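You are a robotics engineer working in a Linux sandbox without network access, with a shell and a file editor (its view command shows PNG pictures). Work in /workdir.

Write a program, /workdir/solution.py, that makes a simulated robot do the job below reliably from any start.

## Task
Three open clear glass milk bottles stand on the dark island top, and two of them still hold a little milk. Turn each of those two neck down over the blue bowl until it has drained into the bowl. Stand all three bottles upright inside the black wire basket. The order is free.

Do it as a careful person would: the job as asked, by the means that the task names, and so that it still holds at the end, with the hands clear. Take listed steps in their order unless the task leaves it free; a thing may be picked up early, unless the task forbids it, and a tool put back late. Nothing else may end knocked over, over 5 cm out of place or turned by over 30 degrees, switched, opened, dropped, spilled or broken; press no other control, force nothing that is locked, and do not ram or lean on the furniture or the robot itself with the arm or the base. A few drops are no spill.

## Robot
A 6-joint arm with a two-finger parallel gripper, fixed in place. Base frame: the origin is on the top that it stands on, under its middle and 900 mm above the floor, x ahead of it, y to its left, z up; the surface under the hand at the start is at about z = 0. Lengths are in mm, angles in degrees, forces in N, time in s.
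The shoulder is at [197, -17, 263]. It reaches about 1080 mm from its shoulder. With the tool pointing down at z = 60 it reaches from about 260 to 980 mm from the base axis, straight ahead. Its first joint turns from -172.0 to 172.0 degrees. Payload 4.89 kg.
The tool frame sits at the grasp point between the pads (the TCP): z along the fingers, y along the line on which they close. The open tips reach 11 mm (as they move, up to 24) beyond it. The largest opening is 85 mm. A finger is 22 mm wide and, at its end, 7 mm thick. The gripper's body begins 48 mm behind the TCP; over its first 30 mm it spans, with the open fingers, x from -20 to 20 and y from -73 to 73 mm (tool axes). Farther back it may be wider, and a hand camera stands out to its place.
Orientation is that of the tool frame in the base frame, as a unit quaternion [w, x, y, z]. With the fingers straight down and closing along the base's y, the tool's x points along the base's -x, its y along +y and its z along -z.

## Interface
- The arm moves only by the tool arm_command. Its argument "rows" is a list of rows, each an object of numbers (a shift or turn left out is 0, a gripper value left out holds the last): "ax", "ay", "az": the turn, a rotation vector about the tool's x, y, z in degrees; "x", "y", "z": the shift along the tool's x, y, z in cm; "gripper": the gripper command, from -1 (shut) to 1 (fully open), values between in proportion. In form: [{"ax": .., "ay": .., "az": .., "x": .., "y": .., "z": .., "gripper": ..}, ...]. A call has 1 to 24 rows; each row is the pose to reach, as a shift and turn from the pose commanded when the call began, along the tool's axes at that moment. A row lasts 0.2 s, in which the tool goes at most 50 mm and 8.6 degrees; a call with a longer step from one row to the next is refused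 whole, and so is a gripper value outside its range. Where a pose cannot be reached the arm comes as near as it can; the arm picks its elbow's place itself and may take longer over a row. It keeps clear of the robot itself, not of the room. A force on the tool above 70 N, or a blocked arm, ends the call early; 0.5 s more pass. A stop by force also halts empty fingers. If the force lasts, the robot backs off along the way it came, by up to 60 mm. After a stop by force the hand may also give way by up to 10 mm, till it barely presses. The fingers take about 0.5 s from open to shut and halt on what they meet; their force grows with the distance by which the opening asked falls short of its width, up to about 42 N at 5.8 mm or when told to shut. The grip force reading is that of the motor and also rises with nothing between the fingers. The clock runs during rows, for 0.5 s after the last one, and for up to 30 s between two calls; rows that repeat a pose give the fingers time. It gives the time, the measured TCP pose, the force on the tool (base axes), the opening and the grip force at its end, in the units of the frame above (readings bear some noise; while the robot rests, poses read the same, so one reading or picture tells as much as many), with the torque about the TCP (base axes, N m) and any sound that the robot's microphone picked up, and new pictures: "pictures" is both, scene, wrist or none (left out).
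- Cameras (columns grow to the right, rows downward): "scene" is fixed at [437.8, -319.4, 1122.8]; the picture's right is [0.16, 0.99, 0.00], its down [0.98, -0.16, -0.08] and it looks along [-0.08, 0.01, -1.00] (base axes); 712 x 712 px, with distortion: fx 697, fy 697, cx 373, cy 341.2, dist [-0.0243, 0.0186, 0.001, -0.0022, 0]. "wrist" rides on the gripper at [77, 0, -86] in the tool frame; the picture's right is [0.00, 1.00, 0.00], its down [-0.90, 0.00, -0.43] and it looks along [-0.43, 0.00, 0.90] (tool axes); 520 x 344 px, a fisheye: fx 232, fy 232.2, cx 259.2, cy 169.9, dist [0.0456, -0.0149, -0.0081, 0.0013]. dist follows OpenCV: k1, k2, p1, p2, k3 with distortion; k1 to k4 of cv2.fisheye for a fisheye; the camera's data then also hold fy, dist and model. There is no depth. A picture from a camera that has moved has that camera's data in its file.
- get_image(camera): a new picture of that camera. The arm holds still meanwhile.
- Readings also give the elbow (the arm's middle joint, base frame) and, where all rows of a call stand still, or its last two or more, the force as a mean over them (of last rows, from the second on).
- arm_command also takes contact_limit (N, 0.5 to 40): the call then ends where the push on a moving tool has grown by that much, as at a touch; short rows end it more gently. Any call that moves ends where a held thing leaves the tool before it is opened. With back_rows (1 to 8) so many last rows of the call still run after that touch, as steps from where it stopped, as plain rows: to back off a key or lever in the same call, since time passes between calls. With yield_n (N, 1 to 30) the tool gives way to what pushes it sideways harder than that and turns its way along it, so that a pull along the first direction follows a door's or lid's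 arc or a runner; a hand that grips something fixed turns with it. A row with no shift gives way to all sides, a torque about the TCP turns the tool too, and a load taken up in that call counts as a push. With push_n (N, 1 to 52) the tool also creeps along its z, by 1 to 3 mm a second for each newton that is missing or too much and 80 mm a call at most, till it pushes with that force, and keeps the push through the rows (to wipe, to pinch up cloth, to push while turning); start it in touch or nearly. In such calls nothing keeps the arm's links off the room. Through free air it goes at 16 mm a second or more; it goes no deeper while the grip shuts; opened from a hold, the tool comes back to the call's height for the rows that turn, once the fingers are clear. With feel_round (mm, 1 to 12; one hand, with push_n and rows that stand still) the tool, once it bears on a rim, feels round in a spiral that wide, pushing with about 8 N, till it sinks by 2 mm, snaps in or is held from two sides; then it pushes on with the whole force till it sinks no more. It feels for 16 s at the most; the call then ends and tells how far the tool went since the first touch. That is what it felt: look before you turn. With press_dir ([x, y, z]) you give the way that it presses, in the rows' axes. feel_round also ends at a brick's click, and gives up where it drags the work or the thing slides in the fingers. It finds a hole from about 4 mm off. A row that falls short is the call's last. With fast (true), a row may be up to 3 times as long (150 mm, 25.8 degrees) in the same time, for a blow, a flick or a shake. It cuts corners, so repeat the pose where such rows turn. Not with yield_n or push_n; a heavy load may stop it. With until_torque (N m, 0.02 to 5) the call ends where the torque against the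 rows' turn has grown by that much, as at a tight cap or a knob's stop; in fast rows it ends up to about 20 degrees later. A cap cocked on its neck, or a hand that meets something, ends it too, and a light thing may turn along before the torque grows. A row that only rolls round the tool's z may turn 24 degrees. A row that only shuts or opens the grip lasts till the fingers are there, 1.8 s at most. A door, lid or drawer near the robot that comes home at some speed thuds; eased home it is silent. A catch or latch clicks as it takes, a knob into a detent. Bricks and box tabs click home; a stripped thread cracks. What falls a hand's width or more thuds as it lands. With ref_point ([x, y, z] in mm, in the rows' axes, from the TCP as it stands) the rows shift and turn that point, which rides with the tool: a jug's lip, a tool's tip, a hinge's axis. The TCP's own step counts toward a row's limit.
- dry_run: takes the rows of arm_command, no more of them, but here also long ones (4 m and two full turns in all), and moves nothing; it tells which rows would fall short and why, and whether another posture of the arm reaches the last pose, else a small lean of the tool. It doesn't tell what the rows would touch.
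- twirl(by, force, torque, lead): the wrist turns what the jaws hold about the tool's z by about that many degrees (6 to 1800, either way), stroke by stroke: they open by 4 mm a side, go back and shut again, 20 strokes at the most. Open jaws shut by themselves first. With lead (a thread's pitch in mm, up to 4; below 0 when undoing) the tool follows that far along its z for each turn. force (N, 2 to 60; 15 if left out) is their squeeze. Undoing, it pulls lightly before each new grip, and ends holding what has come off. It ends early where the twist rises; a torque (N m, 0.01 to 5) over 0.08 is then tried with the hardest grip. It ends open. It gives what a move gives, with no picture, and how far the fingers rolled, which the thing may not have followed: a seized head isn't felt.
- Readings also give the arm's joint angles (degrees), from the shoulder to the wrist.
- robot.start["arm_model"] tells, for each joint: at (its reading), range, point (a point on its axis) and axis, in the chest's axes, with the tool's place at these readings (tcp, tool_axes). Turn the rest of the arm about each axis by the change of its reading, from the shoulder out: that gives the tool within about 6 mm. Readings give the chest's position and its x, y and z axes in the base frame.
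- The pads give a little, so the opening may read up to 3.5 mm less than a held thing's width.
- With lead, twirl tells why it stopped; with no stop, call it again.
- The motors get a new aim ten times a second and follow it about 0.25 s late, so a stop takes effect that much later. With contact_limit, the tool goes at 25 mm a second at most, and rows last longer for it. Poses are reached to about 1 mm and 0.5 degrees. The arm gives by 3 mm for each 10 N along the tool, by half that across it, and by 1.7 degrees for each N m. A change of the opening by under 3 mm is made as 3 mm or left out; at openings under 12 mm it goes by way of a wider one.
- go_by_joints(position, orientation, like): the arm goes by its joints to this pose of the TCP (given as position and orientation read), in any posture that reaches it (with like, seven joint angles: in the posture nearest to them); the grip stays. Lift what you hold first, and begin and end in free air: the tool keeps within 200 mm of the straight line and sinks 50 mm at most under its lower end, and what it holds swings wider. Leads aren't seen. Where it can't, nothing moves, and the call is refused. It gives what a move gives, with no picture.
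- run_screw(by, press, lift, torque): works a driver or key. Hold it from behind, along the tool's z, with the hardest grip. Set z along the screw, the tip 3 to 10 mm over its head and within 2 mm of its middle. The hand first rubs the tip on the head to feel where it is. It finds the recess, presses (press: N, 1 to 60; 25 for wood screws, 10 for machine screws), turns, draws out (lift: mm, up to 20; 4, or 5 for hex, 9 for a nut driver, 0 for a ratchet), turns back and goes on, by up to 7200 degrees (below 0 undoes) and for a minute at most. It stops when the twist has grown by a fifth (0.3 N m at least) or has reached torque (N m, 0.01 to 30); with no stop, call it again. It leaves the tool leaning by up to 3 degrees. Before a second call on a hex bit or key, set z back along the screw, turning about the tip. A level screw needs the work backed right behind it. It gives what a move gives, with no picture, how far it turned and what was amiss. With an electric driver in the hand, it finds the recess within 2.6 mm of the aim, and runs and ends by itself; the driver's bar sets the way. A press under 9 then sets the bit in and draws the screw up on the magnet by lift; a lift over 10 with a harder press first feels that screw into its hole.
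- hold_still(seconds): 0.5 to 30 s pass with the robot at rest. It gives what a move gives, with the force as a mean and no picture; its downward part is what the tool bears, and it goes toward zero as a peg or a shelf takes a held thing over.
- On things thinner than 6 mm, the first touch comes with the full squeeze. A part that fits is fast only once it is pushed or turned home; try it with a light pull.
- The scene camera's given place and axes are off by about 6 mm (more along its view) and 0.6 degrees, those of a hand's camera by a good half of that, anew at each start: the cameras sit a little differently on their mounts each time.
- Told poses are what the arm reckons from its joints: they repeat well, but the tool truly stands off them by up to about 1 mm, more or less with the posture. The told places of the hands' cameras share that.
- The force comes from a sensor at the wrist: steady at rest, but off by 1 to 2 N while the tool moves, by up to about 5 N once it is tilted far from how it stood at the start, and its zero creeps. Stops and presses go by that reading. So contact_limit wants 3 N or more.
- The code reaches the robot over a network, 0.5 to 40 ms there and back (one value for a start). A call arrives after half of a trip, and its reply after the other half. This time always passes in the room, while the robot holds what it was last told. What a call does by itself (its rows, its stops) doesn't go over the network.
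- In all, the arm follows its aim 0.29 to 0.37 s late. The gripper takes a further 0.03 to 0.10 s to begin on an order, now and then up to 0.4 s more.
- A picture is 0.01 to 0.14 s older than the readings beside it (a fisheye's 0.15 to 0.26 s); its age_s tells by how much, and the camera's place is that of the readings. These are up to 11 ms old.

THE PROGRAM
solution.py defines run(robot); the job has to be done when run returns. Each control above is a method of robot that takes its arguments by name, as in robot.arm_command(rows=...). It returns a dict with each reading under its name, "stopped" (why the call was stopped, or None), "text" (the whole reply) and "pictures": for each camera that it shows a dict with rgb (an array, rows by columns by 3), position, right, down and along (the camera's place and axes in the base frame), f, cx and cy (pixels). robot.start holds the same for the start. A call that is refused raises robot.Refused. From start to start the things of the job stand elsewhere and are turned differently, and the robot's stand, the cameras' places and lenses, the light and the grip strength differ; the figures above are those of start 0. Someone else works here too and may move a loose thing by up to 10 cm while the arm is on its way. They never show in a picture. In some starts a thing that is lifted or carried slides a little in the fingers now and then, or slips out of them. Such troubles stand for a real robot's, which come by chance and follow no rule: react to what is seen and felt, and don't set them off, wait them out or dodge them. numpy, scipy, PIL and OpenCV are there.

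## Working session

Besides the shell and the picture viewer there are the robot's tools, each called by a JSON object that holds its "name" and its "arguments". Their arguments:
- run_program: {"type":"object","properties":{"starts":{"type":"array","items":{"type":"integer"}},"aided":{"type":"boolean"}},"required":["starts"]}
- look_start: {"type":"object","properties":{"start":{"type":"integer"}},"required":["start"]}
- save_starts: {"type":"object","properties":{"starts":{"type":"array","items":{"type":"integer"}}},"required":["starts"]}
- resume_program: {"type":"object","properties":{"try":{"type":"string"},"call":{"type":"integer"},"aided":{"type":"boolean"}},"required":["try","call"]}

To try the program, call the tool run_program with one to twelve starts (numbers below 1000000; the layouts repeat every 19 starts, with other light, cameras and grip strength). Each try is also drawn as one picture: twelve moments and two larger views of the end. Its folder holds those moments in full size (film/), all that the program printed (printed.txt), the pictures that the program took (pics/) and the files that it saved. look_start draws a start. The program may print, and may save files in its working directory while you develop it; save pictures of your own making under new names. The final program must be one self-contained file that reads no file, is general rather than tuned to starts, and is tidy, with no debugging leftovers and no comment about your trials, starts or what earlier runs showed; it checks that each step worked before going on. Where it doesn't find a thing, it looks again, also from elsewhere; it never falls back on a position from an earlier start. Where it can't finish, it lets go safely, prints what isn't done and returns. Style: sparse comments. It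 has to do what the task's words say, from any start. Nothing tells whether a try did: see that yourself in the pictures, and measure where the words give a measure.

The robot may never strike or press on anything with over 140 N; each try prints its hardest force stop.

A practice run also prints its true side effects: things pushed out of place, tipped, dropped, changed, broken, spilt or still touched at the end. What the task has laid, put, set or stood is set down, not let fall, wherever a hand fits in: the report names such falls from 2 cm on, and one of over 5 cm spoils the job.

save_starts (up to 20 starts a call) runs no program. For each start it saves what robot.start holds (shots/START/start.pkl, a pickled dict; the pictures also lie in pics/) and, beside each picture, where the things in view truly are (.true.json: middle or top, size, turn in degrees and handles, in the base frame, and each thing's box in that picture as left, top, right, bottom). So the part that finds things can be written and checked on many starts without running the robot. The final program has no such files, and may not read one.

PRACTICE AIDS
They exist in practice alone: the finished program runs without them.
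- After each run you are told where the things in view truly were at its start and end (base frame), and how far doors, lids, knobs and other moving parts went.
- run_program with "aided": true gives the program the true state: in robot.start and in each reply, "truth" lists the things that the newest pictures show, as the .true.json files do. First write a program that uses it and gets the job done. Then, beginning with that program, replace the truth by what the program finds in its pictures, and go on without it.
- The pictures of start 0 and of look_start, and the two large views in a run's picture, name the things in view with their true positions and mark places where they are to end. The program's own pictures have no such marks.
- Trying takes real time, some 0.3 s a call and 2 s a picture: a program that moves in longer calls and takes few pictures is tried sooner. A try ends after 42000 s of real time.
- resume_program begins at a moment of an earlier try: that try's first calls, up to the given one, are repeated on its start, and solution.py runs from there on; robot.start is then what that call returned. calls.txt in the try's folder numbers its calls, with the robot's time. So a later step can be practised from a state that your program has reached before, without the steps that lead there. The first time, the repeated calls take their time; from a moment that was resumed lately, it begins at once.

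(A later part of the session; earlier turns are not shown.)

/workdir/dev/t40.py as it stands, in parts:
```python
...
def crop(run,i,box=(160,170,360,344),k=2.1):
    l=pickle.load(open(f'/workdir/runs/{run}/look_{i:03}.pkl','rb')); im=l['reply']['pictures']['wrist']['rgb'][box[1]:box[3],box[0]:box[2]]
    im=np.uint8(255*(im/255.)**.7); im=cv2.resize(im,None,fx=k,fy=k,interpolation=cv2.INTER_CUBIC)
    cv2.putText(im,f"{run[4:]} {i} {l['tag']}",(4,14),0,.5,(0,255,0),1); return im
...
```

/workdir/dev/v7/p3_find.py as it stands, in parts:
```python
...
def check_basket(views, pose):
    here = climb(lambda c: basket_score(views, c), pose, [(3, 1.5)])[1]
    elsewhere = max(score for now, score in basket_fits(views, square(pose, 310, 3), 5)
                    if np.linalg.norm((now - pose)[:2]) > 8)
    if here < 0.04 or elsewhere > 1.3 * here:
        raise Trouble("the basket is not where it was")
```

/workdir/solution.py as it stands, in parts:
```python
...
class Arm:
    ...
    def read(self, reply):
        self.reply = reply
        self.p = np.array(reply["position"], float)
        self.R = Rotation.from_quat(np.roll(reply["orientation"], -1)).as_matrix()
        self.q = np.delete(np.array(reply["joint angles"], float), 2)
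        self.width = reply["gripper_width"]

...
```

```bash
cd /workdir; sed -n 940,1330p solution.py
```

```text
def next_bottle(room):
    """The bottle to take next and the grip for it; one that can't be taken by its body is first moved by its neck."""
    options = [(reach(room, NECK, bottle.xy, room.others(bottle))[0], (bottle, NECK))
               for bottle in room.waiting() if not bottle.milk]
    if not np.isfinite(best_of(options)[0]):
        for bottle in (bottle for bottle in room.bottles if bottle.milk):
            cost = reach(room, BODY, bottle.xy, room.others(bottle))[0]
            grip = BODY if cost < 45 or (bottle.handled and np.isfinite(cost)) else NECK
            options.append((min(cost, 45) + best_of(pours(room, room.others(bottle)))[0], (bottle, grip)))
    return cheapest(options, "to a bottle")


def carry_paths(start, end):
    """Ways round the base that keep the bottle upright."""
    pitch = end[4]
    length = TOOL * np.cos(np.radians(pitch))

    def folded(c):
        swing = inverse(*pose(c))[0]
        return np.r_[swing, (c[:2] - AXIS[:2] - length * unit(c[3])) @ unit(swing), (c[3] - swing) % 360, c[2]]

    a, b = folded(start), folded(end)
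    for stops in [[a, b]] + [[a, np.r_[a[0], out, a[2:]], np.r_[b[0], out, b[2:]], b] for out in (560, 640, 480, 700)]:
        swing, out, turn, z = between(stops, 60).T
        xy = AXIS[:2] + out[:, None] * unit(swing) + SIDE * unit(swing + 90) + length * unit(swing + turn)
        yield pose(np.c_[xy, z, swing + turn, pitch + 0 * z, 0 * z])


def travel_paths(start, end):
    """Ways of the empty hand between two sets of joint angles, the plainest first."""
    swing, past_post = ([np.r_[q[0] - aside, 15, 75, 85, 90, q[5]] for q in (start, end)] for aside in (0, 30))
    for stops in ([start, end], [start, np.mean(swing, 0), end], [start, *swing, end], [start, *past_post, end]):
        p, R = forward(between(stops))
        for arch in (0, 50, 110):
            yield p + np.outer(np.sin(np.linspace(0, np.pi, len(p))), (0, 0, arch)), R


def camera_pose(xy, z, heading, pitch):
    return np.r_[np.r_[xy, z] - tool_axes(heading, pitch) @ CAMERA_AT, heading, pitch, 0]


def look_poses(xy, wanted):
    """Poses that show a thing at xy from about the wanted headings."""
    poses = [camera_pose(xy - 170 * unit(heading), 435, heading, 45) for heading in range(0, 360, 10)]
    costs = np.array([path_cost(pose([c]), OPEN_HAND) for c in poses])
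    chosen = []
    for heading in wanted:
        turned = np.abs((np.arange(0, 360, 10) - heading + 180) % 360 - 180)
        i = np.argmin(costs + turned)
        if np.isfinite(costs[i]):
            chosen.append(poses[i])
            costs[np.arange(i - 4, i + 5) % 36] = np.inf
    return chosen


# ------------------------------------------------------------------------ job

# The wrist camera's distance from the arm's axis, its bearing, and the hand's heading from that bearing
SURVEY = [(350, 60, 180), (620, 48, 110), (400, 20, 260), (640, 22, 180), (780, -8, 70), (560, -6, 260),
          (340, -20, 100), (600, -33, 180), (780, -42, 70), (350, -62, 250), (620, -62, 110), (600, -82, 180)]
FAINTEST = 0.14  # the least score that counts as a bottle


class Job:
    def __init__(self, robot):
        self.arm = Arm(robot)
        self.scene = View(robot.start["pictures"]["scene"], self.arm.q)
        self.mount = self.room = self.held = self.grip = None
        self.surveys, self.blocked = 0, []

    # Moving

    def check_hold(self):
        if self.held and self.arm.width < 30:
            self.held = self.grip = None
            raise Slipped("a bottle slipped out of the fingers")

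    def move(self, path, **options):
        stopped = self.arm.follow(*path, **options)
        self.check_hold()
        if stopped or np.linalg.norm(self.arm.p - path[0][-1]) > 10:
            raise Trouble(f"the arm did not get there ({stopped})")

    def plumb(self, z):
        p, R = self.arm.aim
        return np.array([[p[0], p[1], z]]), R[None]

    def lower(self, z, step=5):
        """Go straight down to z; tells whether a touch ended it."""
        touched = self.arm.follow(*self.plumb(z), step=step, contact_limit=4.5)
        self.check_hold()
        return bool(touched)

    def rise(self):
        """Go straight up to where the hand, or what it holds, is above the things."""
        for z, step in ((HOVER_Z, 15), (self.grip.z + LIFT if self.held else TRAVEL_Z, 30)):
            if self.arm.p[2] < z - 5:
                self.move(self.plumb(z), step=step)

    def travel(self, c):
        """Take the empty hand to a pose, above everything."""
        paths = travel_paths(self.arm.q, inverse(*pose(c)))
        options = [(path_cost((p[6:], R[6:]), OPEN_HAND) + 12 * i, (p, R)) for i, (p, R) in enumerate(paths)]
        self.move(cheapest(options, "for the arm"))

    def here(self):
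        p, R = self.arm.aim
        return np.r_[p, heading_of(R), self.grip.pitch, 0]

    def carry(self, c):
        options = [(path_cost(path, self.grip.balls, self.room, self.room.others(self.held)) + 5 * i, path)
                   for i, path in enumerate(carry_paths(self.here(), c))]
        self.move(cheapest(options, "to carry the bottle"), step=36, turn=6)

    def let_go(self):
        self.held = self.grip = None
        self.arm.set_opening(85)
        self.rise()

    # Looking

    def look(self, pictures="wrist"):
        """The wrist camera's view and, if asked for, the scene camera's."""
        self.arm.stay(pictures=pictures)
        shots = self.arm.reply["pictures"]
        views = [View(shots[name], self.arm.q, self.grip) for name in ("wrist", "scene") if name in shots]
        for view in views[1:]:
            view.C, view.R = self.scene.C, self.scene.R
            merge(self.scene, view)
        if self.mount is not None:
            register(self.scene, views[0], self.mount)
            views[0].compare(self.scene)
        return views

    def look_at(self, xy, headings=(40, 120, 200, 280)):
        views = []
        for c in look_poses(xy, bearing(xy) + np.array(headings)):
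            self.travel(c)
            views.append(self.look()[0])
        return views

    def look_over(self):
        """Views of the whole top, from a little elsewhere each time."""
        turn = (0, 8, 4)[self.surveys % 3]
        self.surveys += 1
        views = []
        for i, (r, angle, heading) in enumerate(SURVEY):
            self.travel(camera_pose(AXIS[:2] + r * unit(angle + turn), 450, angle + turn + heading, 64.5))
            views.append(self.look("both" if i in (0, 1, 9, 11) else "wrist")[0])
        if self.mount is None:
            self.mount = calibrate(self.scene, views)
        for view in views:
            view.compare(self.scene)
        return views

    def bottles_in(self, views, xy, count, known):
        return [bottle for bottle in find_bottles(views, xy, count)
                if all(np.linalg.norm(bottle.xy - other) > 60 for other in known)]

    def survey(self):
        """Find the bowl, the basket and the bottles that don't yet stand in it."""
        views = self.look_over()
        bowl, bowl_fit = find_round(views, grid(*AREA, 10), BOWL)
        basket, basket_fit = find_basket(views)
        if basket_fit < 0.06:
            views += self.look_at(basket[:2])
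            basket, basket_fit = find_basket(views)
        if bowl_fit < 0.35 or basket_fit < 0.035:
            raise Trouble("the bowl or the basket was not found")
        stood = []
        if self.room:
            self.room.move_basket(basket)
            stood = [bottle for bottle in self.room.bottles if self.room.in_basket(bottle.xy)]
        bottles = stood + self.choose_bottles(views, [bottle.xy for bottle in stood])
        if len(bottles) < 3 and self.surveys < 3:
            raise Trouble("a bottle was not found")
        self.room = Room(self.scene, views, bottles, bowl, basket)

    def choose_bottles(self, views, known):
        """The bottles besides the known ones, after a closer look at doubtful places."""
        wanted = 3 - len(known)
        found = self.bottles_in(views, grid(*AREA, 4), 16, known)
        if 0 < wanted < len(found):
            low, high = 0.7 * found[wanted - 1].score, max(1.4 * found[wanted].score, 0.2)
            doubtful = [bottle for bottle in found[:wanted + 2] if low < bottle.score < high]
            for bottle in doubtful:
                views += self.look_at(bottle.xy, (60, 280))
            if doubtful:
                found = self.bottles_in(views, grid(*AREA, 4), 16, known)
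        return [bottle for bottle in found[:wanted] if bottle.score > FAINTEST]

    def search(self, bottle):
        """Look from all sides for a bottle that is not where it was."""
        self.let_go()
        found = self.bottles_in(self.look_at(bottle.xy), square(bottle.xy, 128, 4), 8, self.room.others(bottle))
        found = [other for other in found if other.score > FAINTEST and other.milk >= bottle.milk]
        if not found:
            raise Trouble("a bottle is not where it was")
        bottle.xy, bottle.milk, bottle.sought = found[0].xy, found[0].milk and bottle.pours < 2, True

    def watch(self, views):
        """Follow the bowl and the standing bottles with milk; tells whether someone has moved any."""
        room = self.room
        bowl = moved_to(views, room.bowl, BOWL, 0.4)
        moved, room.bowl = bowl is not room.bowl, bowl
        for bottle in room.bottles:
            if bottle.milk and bottle is not self.held:
                xy = moved_to(views, bottle.xy, MILK, 0.6)
                free = all(np.linalg.norm(xy - other) > 60 for other in room.others(bottle) + [bowl])
                if xy is not bottle.xy and free and holds_milk(views, xy):
                    moved, bottle.xy = True, xy
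        return moved

    def bottle_stays(self, bottle):
        """Check from close above that the bottle is where and as it was thought to be; if not, note what is so."""
        views = self.look()
        if self.watch(views):
            return False
        xy, score, milk = bottle_near(views[0], bottle.xy)
        off = np.linalg.norm(xy - bottle.xy)
        if score < (0.5 if off > 5 else 0.22) or milk < bottle.milk:
            self.search(bottle)
            return False
        if off > 5 or bottle.handled:
            bottle.xy = xy
        if milk > bottle.milk and bottle.pours < 2:
            bottle.milk = True
            return False
        return off < 14

    def between_fingers(self, bottle):
        xy, score, milk = bottle_near(self.look()[0], bottle.xy)
        return milk >= bottle.milk and (score < 0.45 or np.linalg.norm(xy - bottle.xy) < 8)

    # Handling

    def shut(self, grip):
        """Shut the fingers; tells whether they hold something as wide as they should."""
        self.arm.set_opening(0)
        return abs(self.arm.width - grip.width) < 6

    def pick(self, bottle, grip):
        just_seen, bottle.sought = bottle.sought, False
        heading = cheapest([reach(self.room, grip, bottle.xy, self.room.others(bottle))], "to a bottle")
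        self.travel(grip.peek(bottle.xy, TRAVEL_Z, heading))
        self.move(self.plumb(HOVER_Z), step=25)
        if not (just_seen or self.bottle_stays(bottle)):
            return self.rise()
        self.move(pose([grip.at(bottle.xy, HOVER_Z, heading)]), step=15)
        if self.lower(grip.z) or not (just_seen or self.between_fingers(bottle)) or not self.shut(grip):
            if just_seen:
                raise Trouble("a bottle is not where it was seen")
            return self.search(bottle)
        self.held, self.grip, bottle.handled = bottle, grip, True
        try:
            slid = self.lift()
        except Slipped:
            return self.let_go()
        if slid and bottle.regrips < 5:
            bottle.regrips += 1
            return self.set_down(bottle.xy, 0, LIFT)
        forget(self.scene, bottle.xy)
        self.watch(self.look("both"))

    def lift(self):
        """Lift the bottle to carrying height; tells whether it is seen or felt to have slid in the fingers."""
        grip, views = self.grip, []
        for z in (LIFT - 100, LIFT - 50, LIFT):
            self.move(self.plumb(grip.z + z), step=15)
            views += self.look()
        return slide(views, grip, self.arm.p + self.arm.R @ grip.on_axis(0)) > 9 or abs(self.arm.width - grip.width) > 6

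    def pour(self, top, path):
        """Roll the bottle neck down, slowly while the milk runs, unless the bowl has been moved."""
        self.move(pose(between(np.vstack([top, path[:ASLANT + 1]]), 4)), step=20, turn=3.5)
        if self.watch(self.look("both")):
            return
        self.move(pose(between(path[ASLANT:BRINK + 1], 4)), step=20, turn=3.5)
        views = self.look("both")
        if round_score(views, self.room.bowl[None], BOWL, 6)[0][0] < 0.3:
            if self.watch(views):
                return
            raise Trouble("the bowl is not where it was")
        self.move(pose(between(path[BRINK:DRAINED + 1], 4)), step=6, turn=0.9)
        self.move(pose(between(path[DRAINED:], 4)), step=10, turn=3)
        self.arm.stay(15)
        self.held.milk = False
        self.held.pours += 1

    def drain(self):
        """Carry the bottle over the bowl, pour, and turn it upright again."""
        top, path = cheapest(pours(self.room, self.room.others(self.held)), "to pour")
        self.carry(top)
        try:
            self.pour(top, path)
        finally:
            stops = np.vstack([top, path])
            p, R = pose(stops)
            away = np.linalg.norm(p - self.arm.p, axis=1) + 200 * np.linalg.norm(R - self.arm.R, axis=(1, 2))
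            self.arm.follow(*pose(between(stops[away.argmin()::-1], 4)), step=25, turn=5)
        self.check_hold()

    def set_down(self, xy, floor, play):
        """Lower the bottle till it stands, at most play higher than expected, and let go."""
        level = self.grip.z + floor
        touched = self.lower(level + 18) or self.lower(level - 30, step=2)
        if not touched or self.arm.p[2] > level + play:
            self.blocked.append(xy)
            raise Trouble("a bottle found no footing")
        self.held.xy = xy
        self.let_go()

    def set_aside(self):
        self.watch(self.look("both"))
        xy, heading = free_spot(self.room, self.grip, self.held.xy, self.room.others(self.held) + self.blocked)
        self.carry(self.grip.at(xy, self.grip.z + LIFT, heading))
        self.set_down(xy, 0, self.grip.play)

    def stand_in_basket(self):
        xy, heading = next_slot(self.room, self.room.others(self.held))
        self.carry(NECK.at(xy, NECK.z + LIFT, heading))
        check_basket(self.look(), self.room.basket)
        if self.lower(NECK.z + 130):
            raise Trouble("something is in the way over the basket")
        check_basket(self.look(), self.room.basket)
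        self.set_down(xy, BASKET_FLOOR, NECK.play)

    def step(self):
        if not self.held:
            self.pick(*next_bottle(self.room))
        elif self.grip is BODY and self.held.milk:
            self.drain()
        elif self.grip is BODY or self.held.milk:
            self.set_aside()
        else:
            self.stand_in_basket()

    def verify(self):
        """Look at the basket, and strike the bottles that don't stand in it off the list."""
        room = self.room
        views = self.look_at(room.basket[:2])
        check_basket(views, room.basket)
        room.bottles = [bottle for bottle in room.bottles
                        if climb(lambda c: bottle_score(views, c), bottle.xy, [(12, 1.5)])[1] > 0.045]
        if len(room.bottles) < 3:
            raise Trouble("not all three bottles are seen in the basket")

    def clear_hand(self):
        """Get the hand up and empty, with any bottle stood on the top."""
        for _ in range(4):
            try:
                self.arm.stay()
                self.check_hold()
                if self.held:
                    self.rise()
                    self.set_aside()
                return self.let_go()
            except Trouble as trouble:
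                print(f"While letting go: {trouble}.")

    def report(self):
        if not self.room:
            return print("Not done: no bottle is drained or in the basket.")
        bottles, waiting = self.room.bottles, self.room.waiting()
        print(f"Not done: {3 - len(bottles) + len(waiting)} of the bottles are not in the basket, "
              f"{sum(bottle.milk for bottle in bottles)} hold milk and {3 - len(bottles)} were not found."
              + (" One is still in the hand, for want of a place to stand it." if self.held else ""))

    def do(self):
        steps = iter(range(50))
        for _ in range(6):
            try:
                self.survey()
                for _ in steps:
                    if not (self.held or self.room.waiting()):
                        return self.verify()
                    self.step()
                break
            except Trouble as trouble:
                print(f"Looking afresh: {trouble}.")
                self.clear_hand()
                if self.held:
                    break
        self.clear_hand()
        self.report()


def run(robot):
    Job(robot).do()
```

```bash
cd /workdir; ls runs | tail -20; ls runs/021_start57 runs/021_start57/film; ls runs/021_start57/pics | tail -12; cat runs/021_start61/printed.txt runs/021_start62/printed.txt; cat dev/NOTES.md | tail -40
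```

```text
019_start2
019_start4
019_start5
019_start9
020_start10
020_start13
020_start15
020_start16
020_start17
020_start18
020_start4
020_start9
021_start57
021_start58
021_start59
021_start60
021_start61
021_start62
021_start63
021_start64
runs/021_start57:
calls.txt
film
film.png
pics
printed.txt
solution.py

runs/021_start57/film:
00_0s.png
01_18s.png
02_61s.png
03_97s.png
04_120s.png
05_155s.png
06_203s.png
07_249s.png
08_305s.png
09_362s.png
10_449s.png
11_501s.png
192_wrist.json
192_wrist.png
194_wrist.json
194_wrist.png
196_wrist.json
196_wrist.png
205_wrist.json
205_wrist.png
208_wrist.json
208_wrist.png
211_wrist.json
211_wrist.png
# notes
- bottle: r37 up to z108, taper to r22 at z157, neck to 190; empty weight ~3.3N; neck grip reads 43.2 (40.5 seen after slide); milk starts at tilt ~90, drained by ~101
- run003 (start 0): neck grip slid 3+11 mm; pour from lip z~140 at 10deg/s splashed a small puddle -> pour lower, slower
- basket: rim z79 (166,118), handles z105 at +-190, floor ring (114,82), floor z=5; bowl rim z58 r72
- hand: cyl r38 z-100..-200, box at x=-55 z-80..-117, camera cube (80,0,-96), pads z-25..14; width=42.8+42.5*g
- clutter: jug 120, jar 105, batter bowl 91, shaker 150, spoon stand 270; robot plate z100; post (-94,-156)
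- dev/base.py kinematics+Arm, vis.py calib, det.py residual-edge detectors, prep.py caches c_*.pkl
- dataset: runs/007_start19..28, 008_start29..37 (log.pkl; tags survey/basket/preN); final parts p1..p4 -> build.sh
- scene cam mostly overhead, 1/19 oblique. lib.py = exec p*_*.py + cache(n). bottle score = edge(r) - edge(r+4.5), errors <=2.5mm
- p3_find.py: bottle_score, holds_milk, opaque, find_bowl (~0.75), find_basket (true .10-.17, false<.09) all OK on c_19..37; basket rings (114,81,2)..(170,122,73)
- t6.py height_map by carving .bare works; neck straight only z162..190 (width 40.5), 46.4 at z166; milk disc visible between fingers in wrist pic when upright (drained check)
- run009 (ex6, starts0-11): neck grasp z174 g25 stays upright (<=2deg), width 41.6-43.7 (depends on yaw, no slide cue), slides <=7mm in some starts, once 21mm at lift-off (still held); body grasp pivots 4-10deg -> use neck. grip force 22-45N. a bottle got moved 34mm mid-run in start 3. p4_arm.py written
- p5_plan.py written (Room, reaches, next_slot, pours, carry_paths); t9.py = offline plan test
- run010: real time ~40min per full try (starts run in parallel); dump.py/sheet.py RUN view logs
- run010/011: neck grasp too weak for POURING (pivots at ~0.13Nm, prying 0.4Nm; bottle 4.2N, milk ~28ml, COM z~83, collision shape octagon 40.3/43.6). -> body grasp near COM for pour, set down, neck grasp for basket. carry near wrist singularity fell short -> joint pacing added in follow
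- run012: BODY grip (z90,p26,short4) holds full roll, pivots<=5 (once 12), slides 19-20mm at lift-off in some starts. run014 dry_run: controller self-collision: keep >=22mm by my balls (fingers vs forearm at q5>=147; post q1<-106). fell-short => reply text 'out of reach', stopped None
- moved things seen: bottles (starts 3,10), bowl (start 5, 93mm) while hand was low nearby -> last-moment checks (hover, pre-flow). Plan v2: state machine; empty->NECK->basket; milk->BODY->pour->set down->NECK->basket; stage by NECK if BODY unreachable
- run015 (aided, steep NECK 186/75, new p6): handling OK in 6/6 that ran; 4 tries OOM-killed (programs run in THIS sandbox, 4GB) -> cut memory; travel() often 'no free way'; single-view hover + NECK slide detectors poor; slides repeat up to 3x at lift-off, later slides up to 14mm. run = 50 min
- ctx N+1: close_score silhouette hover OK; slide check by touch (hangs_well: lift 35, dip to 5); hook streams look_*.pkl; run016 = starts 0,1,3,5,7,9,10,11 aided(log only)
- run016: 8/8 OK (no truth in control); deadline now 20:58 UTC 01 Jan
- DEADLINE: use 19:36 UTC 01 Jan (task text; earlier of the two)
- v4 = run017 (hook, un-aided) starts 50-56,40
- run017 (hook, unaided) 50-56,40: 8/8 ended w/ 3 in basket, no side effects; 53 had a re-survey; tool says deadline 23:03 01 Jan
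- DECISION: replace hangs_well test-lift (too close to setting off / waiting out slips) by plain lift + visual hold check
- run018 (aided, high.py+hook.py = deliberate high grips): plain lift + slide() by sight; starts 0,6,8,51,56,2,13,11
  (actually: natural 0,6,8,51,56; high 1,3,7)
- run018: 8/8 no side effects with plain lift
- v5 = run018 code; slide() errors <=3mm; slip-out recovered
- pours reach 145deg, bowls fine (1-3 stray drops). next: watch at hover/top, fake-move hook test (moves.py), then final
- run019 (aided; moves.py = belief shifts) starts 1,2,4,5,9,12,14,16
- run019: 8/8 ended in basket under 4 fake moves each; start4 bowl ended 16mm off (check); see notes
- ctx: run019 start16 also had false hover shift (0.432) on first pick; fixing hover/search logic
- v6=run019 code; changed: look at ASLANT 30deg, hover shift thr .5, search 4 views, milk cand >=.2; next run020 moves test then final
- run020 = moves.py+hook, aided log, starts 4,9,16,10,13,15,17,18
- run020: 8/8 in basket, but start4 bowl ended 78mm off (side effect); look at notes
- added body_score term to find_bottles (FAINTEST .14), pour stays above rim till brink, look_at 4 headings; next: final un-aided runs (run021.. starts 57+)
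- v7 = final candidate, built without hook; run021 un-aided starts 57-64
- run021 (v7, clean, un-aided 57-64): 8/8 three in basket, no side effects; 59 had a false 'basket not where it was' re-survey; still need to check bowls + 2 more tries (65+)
```

```bash
cd /workdir; python3 - <<'E'
from PIL import Image
import glob
ims=[]
for s in range(57,65):
    f=sorted(glob.glob(f'runs/021_start{s}/film/*.png'))[-1]
    im=Image.open(f); print(f,im.size); ims.append(im)
print(Image.open('runs/021_start57/film.png').size)
E
ls runs/021_start57/pics | grep scene
```

```text
runs/021_start57/film/11_501s.png (640, 400)
runs/021_start58/film/11_507s.png (640, 400)
runs/021_start59/film/11_645s.png (640, 400)
runs/021_start60/film/11_485s.png (640, 400)
runs/021_start61/film/11_551s.png (640, 400)
runs/021_start62/film/11_570s.png (640, 400)
runs/021_start63/film/11_507s.png (640, 400)
runs/021_start64/film/11_513s.png (640, 400)
(1280, 1000)
000_scene.json
000_scene.png
004_scene.json
004_scene.png
006_scene.json
006_scene.png
031_scene.json
031_scene.png
036_scene.json
036_scene.png
054_scene.json
054_scene.png
085_scene.json
085_scene.png
090_scene.json
090_scene.png
092_scene.json
092_scene.png
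101_scene.json
101_scene.png
126_scene.json
126_scene.png
153_scene.json
153_scene.png
157_scene.json
157_scene.png
159_scene.json
159_scene.png
168_scene.json
168_scene.png
192_scene.json
192_scene.png
```

View /workdir/runs/021_start61/film.png

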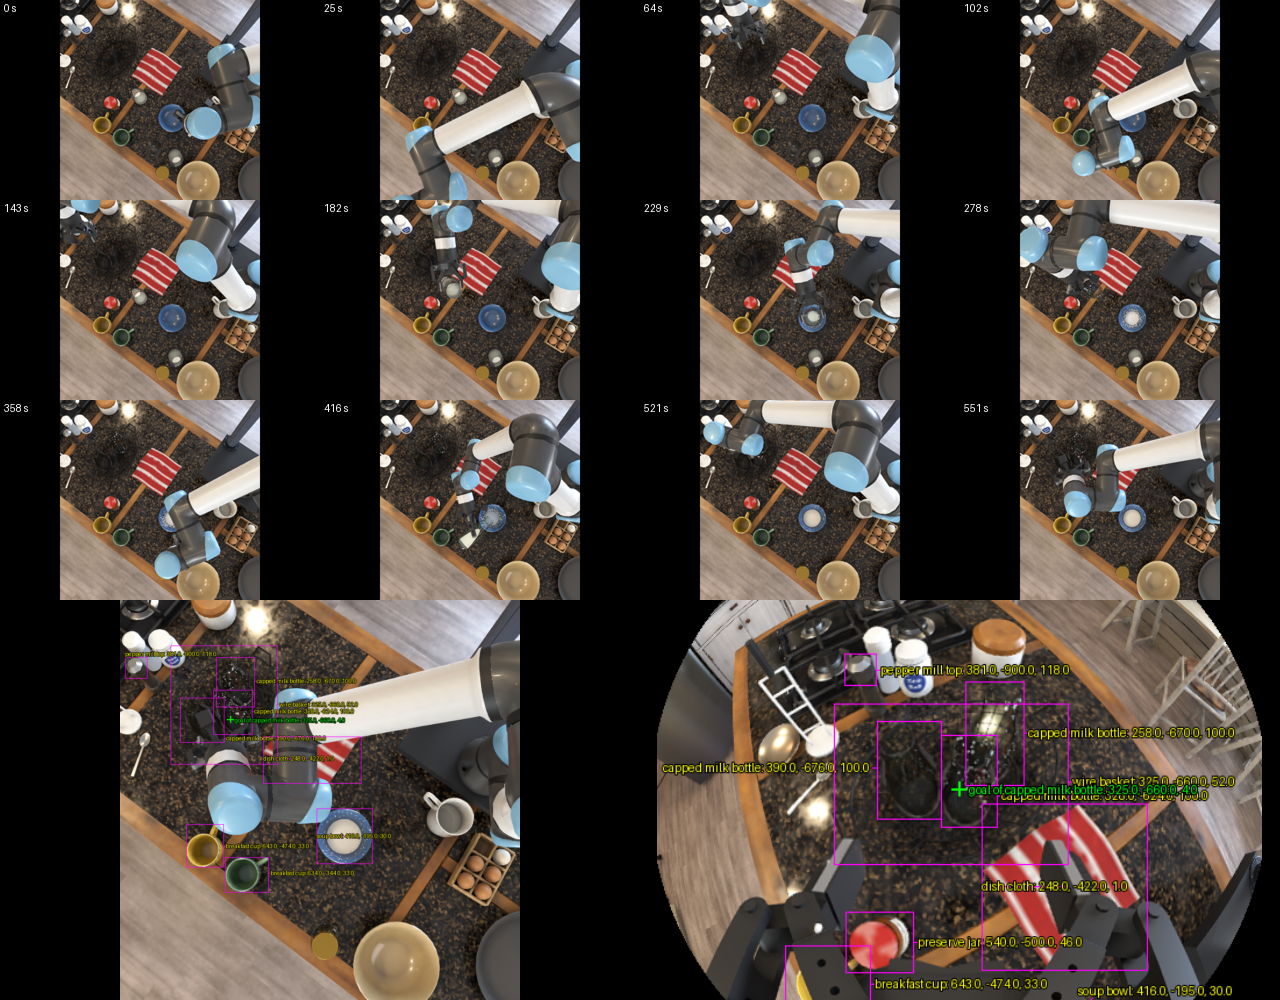

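```bash
cd /workdir; cat > dev/ends.py <<'E'
import sys
from PIL import Image, ImageDraw
run=sys.argv[1]; starts=sys.argv[2:]
W=Image.new('RGB',(1640,400*((len(starts)+0)//2+len(starts)%2)))
W=Image.new('RGB',(2*1010,400*((len(starts)+1)//2)))
for i,s in enumerate(starts):
    im=Image.open(f'runs/{run}_start{s}/film.png')
    a=im.crop((120,600,520,1000)); b=im.crop((660,600,1270,1000))
    x,y=(i%2)*1010,(i//2)*400
    W.paste(a,(x,y)); W.paste(b,(x+400,y))
    ImageDraw.Draw(W).text((x+4,y+4),s,fill=(255,255,255))
W.save('dev/a.png')
E
python3 dev/ends.py 021 57 58 60 62 63 64
```

```text
(no output)
```

View /workdir/dev/a.png

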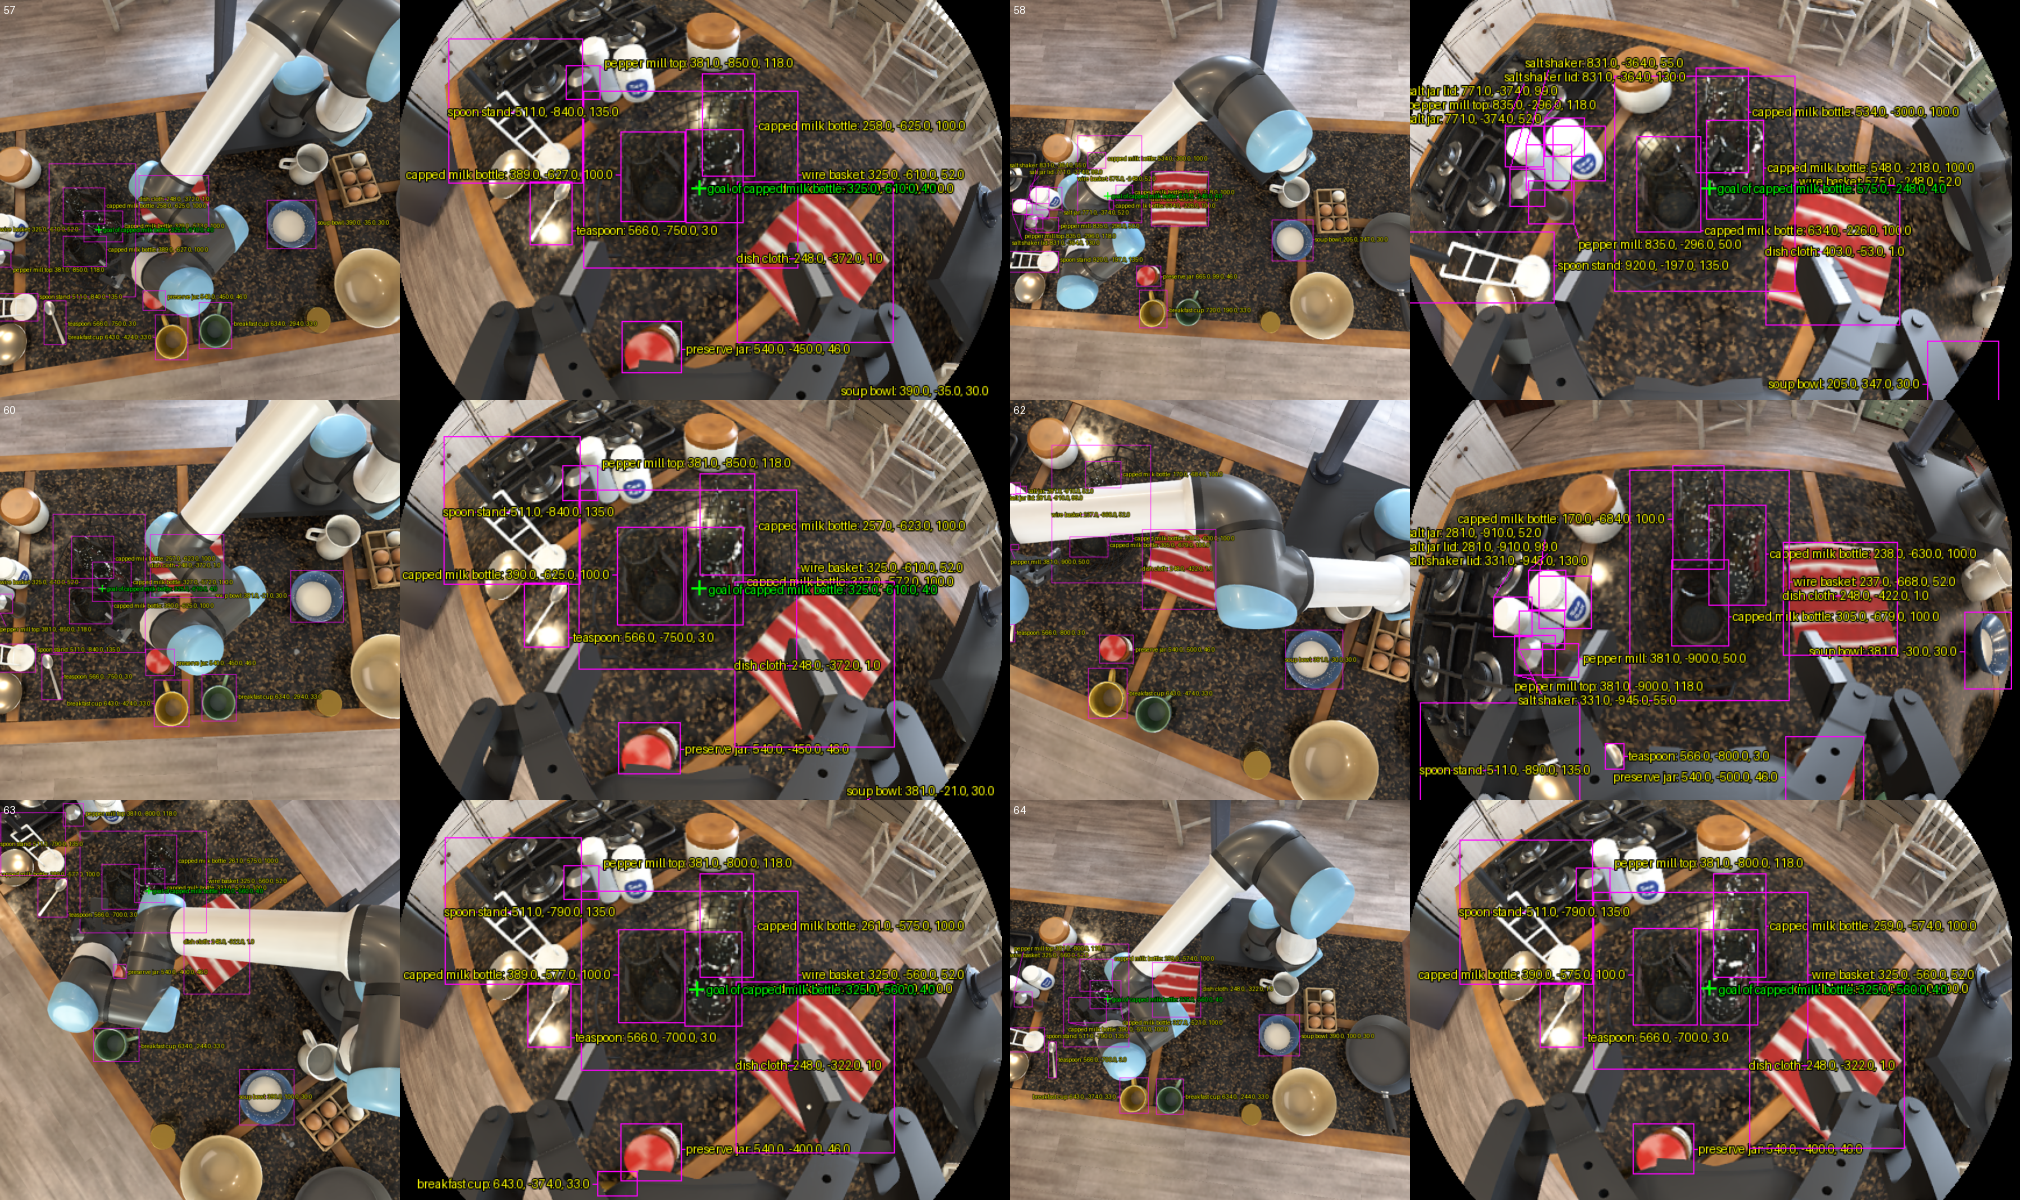

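```bash
cd /workdir/dev; sed -i 's/elsewhere > 1.3 \* here/elsewhere > 1.75 * here/' p3_find.py && sh build.sh && cd .. && diff solution.py runs/021_start57/solution.py; md5sum solution.py; python3 -c "import ast;ast.parse(open('solution.py').read())"; free -m
```

```text
678c678
<     if here < 0.04 or elsewhere > 1.75 * here:
---
>     if here < 0.04 or elsewhere > 1.3 * here:
e0d3cc05e5af8eb1cf4e194cbf551af7  solution.py
               total        used        free      shared  buff/cache   available
Mem:            3984         349        3479          13         397        3635
Swap:              0           0           0
```

{"name": "run_program", "arguments": {"starts": [65,66,67,68,69,70,71,72]}}

```text
start 65: the program ran to its end; ended at 535 s after 175 calls; force stops 0; side effects: none; picture: runs/022_start65/film.png
truly, at the start (base frame, mm): capped milk bottle middle [558.0, -136.0, 95.0], turned 97.0 degrees; soup bowl middle [390.0, 50.0, 30.0], turned -180.0 degrees; wire basket top [447.0, -659.0, 4.0], turned -177.0 degrees; capped milk bottle middle [403.0, -385.0, 95.0], turned -3.0 degrees; capped milk bottle middle [527.0, -39.0, 95.0], turned 0.0 degrees; jar lid middle [660.0, -30.0, 99.0], turned -180.0 degrees; batter bowl middle [600.0, 140.0, 46.0], turned -180.0 degrees; empty jar middle [660.0, -30.0, 52.0], turned -180.0 degrees; egg middle [324.0, 183.0, 36.0], turned -176.0 degrees; milk jug middle [216.0, 29.0, 60.0], turned -100.0 degrees
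truly, at the end (base frame, mm): capped milk bottle middle [383.0, -675.0, 100.0], turned 6.0 degrees; soup bowl middle [390.0, 50.0, 30.0], turned 180.0 degrees; wire basket top [447.0, -659.0, 4.0], turned -177.0 degrees; capped milk bottle middle [448.0, -620.0, 100.0], turned 80.0 degrees; capped milk bottle middle [516.0, -670.0, 100.0], turned -139.0 degrees; preserve jar middle [540.0, -450.0, 46.0], turned -110.0 degrees; wire basket middle [447.0, -659.0, 52.0], turned -177.0 degrees; breakfast cup middle [643.0, -424.0, 33.0], turned -165.0 degrees; breakfast cup middle [634.0, -294.0, 33.0], turned 160.0 degrees; dish cloth middle [248.0, -372.0, 1.0], its own corners [[350.0, -260.0, 3.0], [142.0, -269.0, 1.0], [150.0, -478.0, 1.0], [358.0, -469.0, 2.0]], 100% lying open; teaspoon middle [566.0, -750.0, 3.0], turned -160.0 degrees; pepper mill top middle [381.0, -850.0, 118.0], turned to -0.0 degrees (shut 0.0, open 360.0); spoon stand middle [511.0, -840.0, 135.0], turned -180.0 degrees
truly, parts that move: pepper mill top turns from 0 (shut) to 360 (open) degrees: -0 at the start, -0 to -0 on the way, -0 at the end

start 66: the program ran to its end; ended at 550 s after 181 calls; force stops 0; side effects: none; picture: runs/022_start66/film.png
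truly, at the start (base frame, mm): capped milk bottle middle [549.0, -45.0, 95.0], turned 175.0 degrees; soup bowl middle [390.0, 50.0, 30.0], turned -180.0 degrees; wire basket top [254.0, -647.0, 4.0], turned 178.0 degrees; capped milk bottle middle [420.0, -322.0, 95.0], turned 91.0 degrees; capped milk bottle middle [635.0, -161.0, 95.0], turned -88.0 degrees; dish cloth middle [248.0, -372.0, 1.0], its own corners [[350.0, -260.0, 3.0], [142.0, -269.0, 1.0], [150.0, -478.0, 1.0], [358.0, -469.0, 2.0]], 100% lying open
truly, at the end (base frame, mm): capped milk bottle middle [188.0, -658.0, 100.0], turned 142.0 degrees; soup bowl middle [390.0, 50.0, 30.0], turned 180.0 degrees; capped milk bottle middle [261.0, -608.0, 100.0], turned 169.0 degrees; capped milk bottle middle [320.0, -662.0, 100.0], turned -149.0 degrees; pepper mill top middle [381.0, -850.0, 118.0], turned to -0.0 degrees (shut 0.0, open 360.0); spoon stand middle [511.0, -840.0, 135.0], turned -180.0 degrees; salt shaker lid middle [331.0, -895.0, 130.0], turned -180.0 degrees; salt jar lid middle [281.0, -860.0, 99.0], turned 155.0 degrees; wire basket middle [254.0, -647.0, 52.0], turned 178.0 degrees; pepper mill middle [381.0, -850.0, 50.0], turned -180.0 degrees; preserve jar middle [540.0, -450.0, 46.0], turned -110.0 degrees; teaspoon middle [566.0, -750.0, 3.0], turned -160.0 degrees; salt shaker middle [331.0, -895.0, 55.0], turned -180.0 degrees; salt jar middle [281.0, -860.0, 52.0], turned 155.0 degrees; spoon rest middle [605.0, -880.0, 9.0], turned -180.0 degrees; breakfast cup middle [643.0, -424.0, 33.0], turned -165.0 degrees
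truly, parts that move: pepper mill top turns from 0 (shut) to 360 (open) degrees: -0 at the start, -0 to -0 on the way, -0 at the end

start 67: the program ran to its end; ended at 1317 s after 428 calls; force stops 0; side effects: milk bottle tipped; milk bottle was dropped, not set down; capped milk bottle was let fall 4 cm into its place; picture: runs/022_start67/film.png
truly, at the start (base frame, mm): capped milk bottle middle [420.0, -144.0, 95.0], turned 80.0 degrees; soup bowl middle [390.0, 100.0, 30.0], turned -180.0 degrees; wire basket top [325.0, -560.0, 4.0], turned -180.0 degrees; capped milk bottle middle [480.0, -282.0, 95.0], turned 81.0 degrees; capped milk bottle middle [530.0, -80.0, 95.0], turned -180.0 degrees; dish cloth middle [248.0, -322.0, 1.0], its own corners [[350.0, -210.0, 3.0], [142.0, -219.0, 1.0], [150.0, -428.0, 1.0], [358.0, -419.0, 2.0]], 100% lying open; wire basket middle [325.0, -560.0, 52.0], turned -180.0 degrees; preserve jar middle [540.0, -400.0, 46.0], turned -110.0 degrees
truly, at the end (base frame, mm): capped milk bottle middle [259.0, -574.0, 100.0], turned 59.0 degrees; soup bowl middle [390.0, 100.0, 30.0], turned -180.0 degrees; wire basket top [325.0, -560.0, 4.0], turned -180.0 degrees; capped milk bottle middle [556.0, -173.0, 34.0], turned 139.0 degrees; capped milk bottle middle [390.0, -576.0, 100.0], turned 125.0 degrees; preserve jar middle [540.0, -400.0, 46.0], turned -110.0 degrees; wire basket middle [325.0, -560.0, 52.0], turned -180.0 degrees; breakfast cup middle [643.0, -374.0, 33.0], turned -165.0 degrees; dish cloth middle [248.0, -322.0, 1.0], its own corners [[350.0, -210.0, 3.0], [142.0, -219.0, 1.0], [150.0, -428.0, 1.0], [358.0, -419.0, 2.0]], 100% lying open; breakfast cup middle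 [640.0, -247.0, 33.0], turned 161.0 degrees; pepper mill top middle [381.0, -800.0, 118.0], turned to -0.0 degrees (shut 0.0, open 360.0); spoon stand middle [511.0, -790.0, 135.0], turned -180.0 degrees; teaspoon middle [566.0, -700.0, 3.0], turned -160.0 degrees
truly, parts that move: pepper mill top turns from 0 (shut) to 360 (open) degrees: -0 at the start, -0 to -0 on the way, -0 at the end
Looking afresh: a bottle is not where it was.
Looking afresh: a bottle was not found.
Looking afresh: not all three bottles are seen in the basket.
Looking afresh: not all three bottles are seen in the basket.
Looking afresh: not all three bottles are seen in the basket.
Looking afresh: not all three bottles are seen in the basket.
Not done: 1 of the bottles are not in the basket, 0 hold milk and 1 were not found.

start 68: the program ran to its end; ended at 568 s after 195 calls; force stops 0; side effects: none; picture: runs/022_start68/film.png
truly, at the start (base frame, mm): capped milk bottle middle [375.0, -85.0, 95.0], turned -89.0 degrees; soup bowl middle [390.0, 50.0, 30.0], turned -180.0 degrees; wire basket top [325.0, -610.0, 4.0], turned -180.0 degrees; capped milk bottle middle [421.0, -340.0, 95.0], turned 2.0 degrees; capped milk bottle middle [581.0, -136.0, 95.0], turned -5.0 degrees; wire basket middle [325.0, -610.0, 52.0], turned -180.0 degrees; preserve jar middle [540.0, -450.0, 46.0], turned -110.0 degrees; dish cloth middle [248.0, -372.0, 1.0], its own corners [[350.0, -260.0, 3.0], [142.0, -269.0, 1.0], [150.0, -478.0, 1.0], [358.0, -469.0, 2.0]], 100% lying open; pepper mill top middle [381.0, -850.0, 118.0], turned to -0.0 degrees (shut 0.0, open 360.0); salt jar lid middle [281.0, -860.0, 99.0], turned 155.0 degrees; salt shaker lid middle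 [331.0, -895.0, 130.0], turned -180.0 degrees
truly, at the end (base frame, mm): capped milk bottle middle [259.0, -628.0, 100.0], turned -109.0 degrees; soup bowl middle [390.0, 50.0, 30.0], turned -180.0 degrees; wire basket top [325.0, -610.0, 4.0], turned -180.0 degrees; capped milk bottle middle [324.0, -572.0, 100.0], turned 68.0 degrees; capped milk bottle middle [387.0, -627.0, 100.0], turned -52.0 degrees; preserve jar middle [540.0, -450.0, 46.0], turned -110.0 degrees; wire basket middle [325.0, -610.0, 52.0], turned -180.0 degrees; breakfast cup middle [643.0, -424.0, 33.0], turned -165.0 degrees; dish cloth middle [248.0, -372.0, 1.0], its own corners [[350.0, -260.0, 3.0], [142.0, -269.0, 1.0], [150.0, -478.0, 1.0], [358.0, -469.0, 2.0]], 100% lying open; breakfast cup middle [634.0, -294.0, 33.0], turned 160.0 degrees; pepper mill top middle [381.0, -850.0, 118.0], turned to -0.0 degrees (shut 0.0, open 360.0); teaspoon middle [566.0, -750.0, 3.0], turned -160.0 degrees; spoon stand middle [511.0, -840.0, 135.0], turned -180.0 degrees
truly, parts that move: pepper mill top turns from 0 (shut) to 360 (open) degrees: -0 at the start, -0 to -0 on the way, -0 at the end

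start 69: the program ran to its end; ended at 520 s after 172 calls; force stops 0; side effects: none; picture: runs/022_start69/film.png
truly, at the start (base frame, mm): capped milk bottle middle [363.0, -219.0, 95.0], turned 175.0 degrees; soup bowl middle [390.0, 50.0, 30.0], turned -180.0 degrees; wire basket top [325.0, -610.0, 4.0], turned -180.0 degrees; capped milk bottle middle [439.0, -356.0, 95.0], turned 8.0 degrees; capped milk bottle middle [540.0, -88.0, 95.0], turned 179.0 degrees; jar lid middle [660.0, -30.0, 99.0], turned -180.0 degrees; empty jar middle [660.0, -30.0, 52.0], turned -180.0 degrees; batter bowl middle [600.0, 140.0, 46.0], turned -180.0 degrees
truly, at the end (base frame, mm): capped milk bottle middle [262.0, -629.0, 100.0], turned 155.0 degrees; soup bowl middle [390.0, 50.0, 30.0], turned 180.0 degrees; capped milk bottle middle [327.0, -573.0, 100.0], turned 75.0 degrees; capped milk bottle middle [391.0, -627.0, 100.0], turned 127.0 degrees; preserve jar middle [540.0, -450.0, 46.0], turned -110.0 degrees; wire basket middle [325.0, -610.0, 52.0], turned 180.0 degrees; breakfast cup middle [643.0, -424.0, 33.0], turned -165.0 degrees; dish cloth middle [248.0, -372.0, 1.0], its own corners [[350.0, -260.0, 3.0], [142.0, -269.0, 1.0], [150.0, -478.0, 1.0], [358.0, -469.0, 2.0]], 100% lying open; breakfast cup middle [634.0, -294.0, 33.0], turned 160.0 degrees; pepper mill top middle [381.0, -850.0, 118.0], turned to -0.0 degrees (shut 0.0, open 360.0); teaspoon middle [566.0, -750.0, 3.0], turned -160.0 degrees; spoon stand middle [511.0, -840.0, 135.0], turned -180.0 degrees
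truly, parts that move: pepper mill top turns from 0 (shut) to 360 (open) degrees: -0 at the start, -0 to -0 on the way, -0 at the end

start 70: the program ran to its end; ended at 723 s after 243 calls; force stops 0; side effects: none; picture: runs/022_start70/film.png
truly, at the start (base frame, mm): capped milk bottle middle [307.0, -210.0, 95.0], turned 3.0 degrees; soup bowl middle [367.0, 50.0, 30.0], turned -175.0 degrees; wire basket top [325.0, -610.0, 4.0], turned -180.0 degrees; capped milk bottle middle [501.0, -314.0, 95.0], turned -99.0 degrees; capped milk bottle middle [530.0, -130.0, 95.0], turned -180.0 degrees; preserve jar middle [540.0, -450.0, 46.0], turned -110.0 degrees; dish cloth middle [248.0, -372.0, 1.0], its own corners [[350.0, -260.0, 3.0], [142.0, -269.0, 1.0], [150.0, -478.0, 1.0], [358.0, -469.0, 2.0]], 100% lying open; wire basket middle [325.0, -610.0, 52.0], turned -180.0 degrees
truly, at the end (base frame, mm): capped milk bottle middle [262.0, -626.0, 100.0], turned -16.0 degrees; soup bowl middle [367.0, 50.0, 30.0], turned -175.0 degrees; wire basket top [325.0, -610.0, 4.0], turned 180.0 degrees; capped milk bottle middle [326.0, -570.0, 100.0], turned -20.0 degrees; capped milk bottle middle [394.0, -619.0, 100.0], turned 127.0 degrees; preserve jar middle [540.0, -450.0, 46.0], turned -110.0 degrees; wire basket middle [325.0, -610.0, 52.0], turned 180.0 degrees; breakfast cup middle [643.0, -424.0, 33.0], turned -165.0 degrees; dish cloth middle [248.0, -372.0, 1.0], its own corners [[350.0, -260.0, 3.0], [142.0, -269.0, 1.0], [150.0, -478.0, 1.0], [358.0, -469.0, 2.0]], 100% lying open; breakfast cup middle [634.0, -294.0, 33.0], turned 160.0 degrees; pepper mill top middle [381.0, -850.0, 118.0], turned to -0.0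 degrees (shut 0.0, open 360.0); teaspoon middle [566.0, -750.0, 3.0], turned -160.0 degrees; spoon stand middle [511.0, -840.0, 135.0], turned -180.0 degrees
truly, parts that move: pepper mill top turns from 0 (shut) to 360 (open) degrees: -0 at the start, -0 to -0 on the way, -0 at the end
Looking afresh: the arm did not get there (stopped in row 8: the held thing left the tool; the commanded pose is now the measured one).
While letting go: a bottle slipped out of the fingers.

start 71: the program ran to its end; ended at 533 s after 174 calls; force stops 0; side effects: none; picture: runs/022_start71/film.png
truly, at the start (base frame, mm): capped milk bottle middle [316.0, -98.0, 95.0], turned 2.0 degrees; soup bowl middle [396.0, 61.0, 30.0], turned 82.0 degrees; wire basket top [325.0, -560.0, 4.0], turned -180.0 degrees; capped milk bottle middle [416.0, -112.0, 95.0], turned -1.0 degrees; capped milk bottle middle [691.0, -103.0, 95.0], turned -178.0 degrees; jar lid middle [660.0, 20.0, 99.0], turned -180.0 degrees; empty jar middle [660.0, 20.0, 52.0], turned -180.0 degrees; batter bowl middle [600.0, 190.0, 46.0], turned -180.0 degrees; breakfast cup middle [634.0, -244.0, 33.0], turned 160.0 degrees
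truly, at the end (base frame, mm): capped milk bottle middle [325.0, -522.0, 100.0], turned 48.0 degrees; soup bowl middle [396.0, 61.0, 30.0], turned 81.0 degrees; wire basket top [325.0, -560.0, 4.0], turned 180.0 degrees; capped milk bottle middle [258.0, -572.0, 100.0], turned -46.0 degrees; capped milk bottle middle [392.0, -575.0, 100.0], turned 131.0 degrees; preserve jar middle [540.0, -400.0, 46.0], turned -110.0 degrees; wire basket middle [325.0, -560.0, 52.0], turned 180.0 degrees; breakfast cup middle [643.0, -374.0, 33.0], turned -165.0 degrees; dish cloth middle [248.0, -322.0, 1.0], its own corners [[350.0, -210.0, 3.0], [142.0, -219.0, 1.0], [150.0, -428.0, 1.0], [358.0, -419.0, 2.0]], 100% lying open; breakfast cup middle [634.0, -244.0, 33.0], turned 160.0 degrees; pepper mill top middle [381.0, -800.0, 118.0], turned to -0.0 degrees (shut 0.0, open 360.0); teaspoon middle [566.0, -700.0, 3.0], turned -160.0 degrees; spoon stand middle [511.0, -790.0, 135.0], turned -180.0 degrees
truly, parts that move: pepper mill top turns from 0 (shut) to 360 (open) degrees: -0 at the start, -0 to -0 on the way, -0 at the end

start 72: the program ran to its end; ended at 527 s after 174 calls; force stops 0; side effects: none; picture: runs/022_start72/film.png
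truly, at the start (base frame, mm): capped milk bottle middle [348.0, -71.0, 95.0], turned 96.0 degrees; soup bowl middle [390.0, 50.0, 30.0], turned -180.0 degrees; wire basket top [325.0, -610.0, 4.0], turned -180.0 degrees; capped milk bottle middle [489.0, -247.0, 95.0], turned -91.0 degrees; capped milk bottle middle [485.0, -70.0, 95.0], turned -2.0 degrees; wire basket middle [325.0, -610.0, 52.0], turned -180.0 degrees; dish cloth middle [248.0, -372.0, 1.0], its own corners [[350.0, -260.0, 3.0], [142.0, -269.0, 1.0], [150.0, -478.0, 1.0], [358.0, -469.0, 2.0]], 100% lying open; preserve jar middle [540.0, -450.0, 46.0], turned -110.0 degrees; pepper mill top middle [381.0, -850.0, 118.0], turned to -0.0 degrees (shut 0.0, open 360.0); salt jar lid middle [281.0, -860.0, 99.0], turned 155.0 degrees
truly, at the end (base frame, mm): capped milk bottle middle [262.0, -624.0, 100.0], turned 53.0 degrees; soup bowl middle [390.0, 50.0, 30.0], turned 180.0 degrees; wire basket top [325.0, -610.0, 4.0], turned 180.0 degrees; capped milk bottle middle [325.0, -572.0, 100.0], turned -36.0 degrees; capped milk bottle middle [389.0, -626.0, 100.0], turned -55.0 degrees; preserve jar middle [540.0, -450.0, 46.0], turned -110.0 degrees; wire basket middle [325.0, -610.0, 52.0], turned 180.0 degrees; breakfast cup middle [643.0, -424.0, 33.0], turned -165.0 degrees; dish cloth middle [248.0, -372.0, 1.0], its own corners [[350.0, -260.0, 3.0], [142.0, -269.0, 1.0], [150.0, -478.0, 1.0], [358.0, -469.0, 2.0]], 100% lying open; breakfast cup middle [634.0, -294.0, 33.0], turned 160.0 degrees; pepper mill top middle [381.0, -850.0, 118.0], turned to -0.0 degrees (shut 0.0, open 360.0); teaspoon middle [566.0, -750.0, 3.0], turned -160.0 degrees; spoon stand middle [511.0, -840.0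, 135.0], turned -180.0 degrees
truly, parts that move: pepper mill top turns from 0 (shut) to 360 (open) degrees: -0 at the start, -0 to -0 on the way, -0 at the end
```

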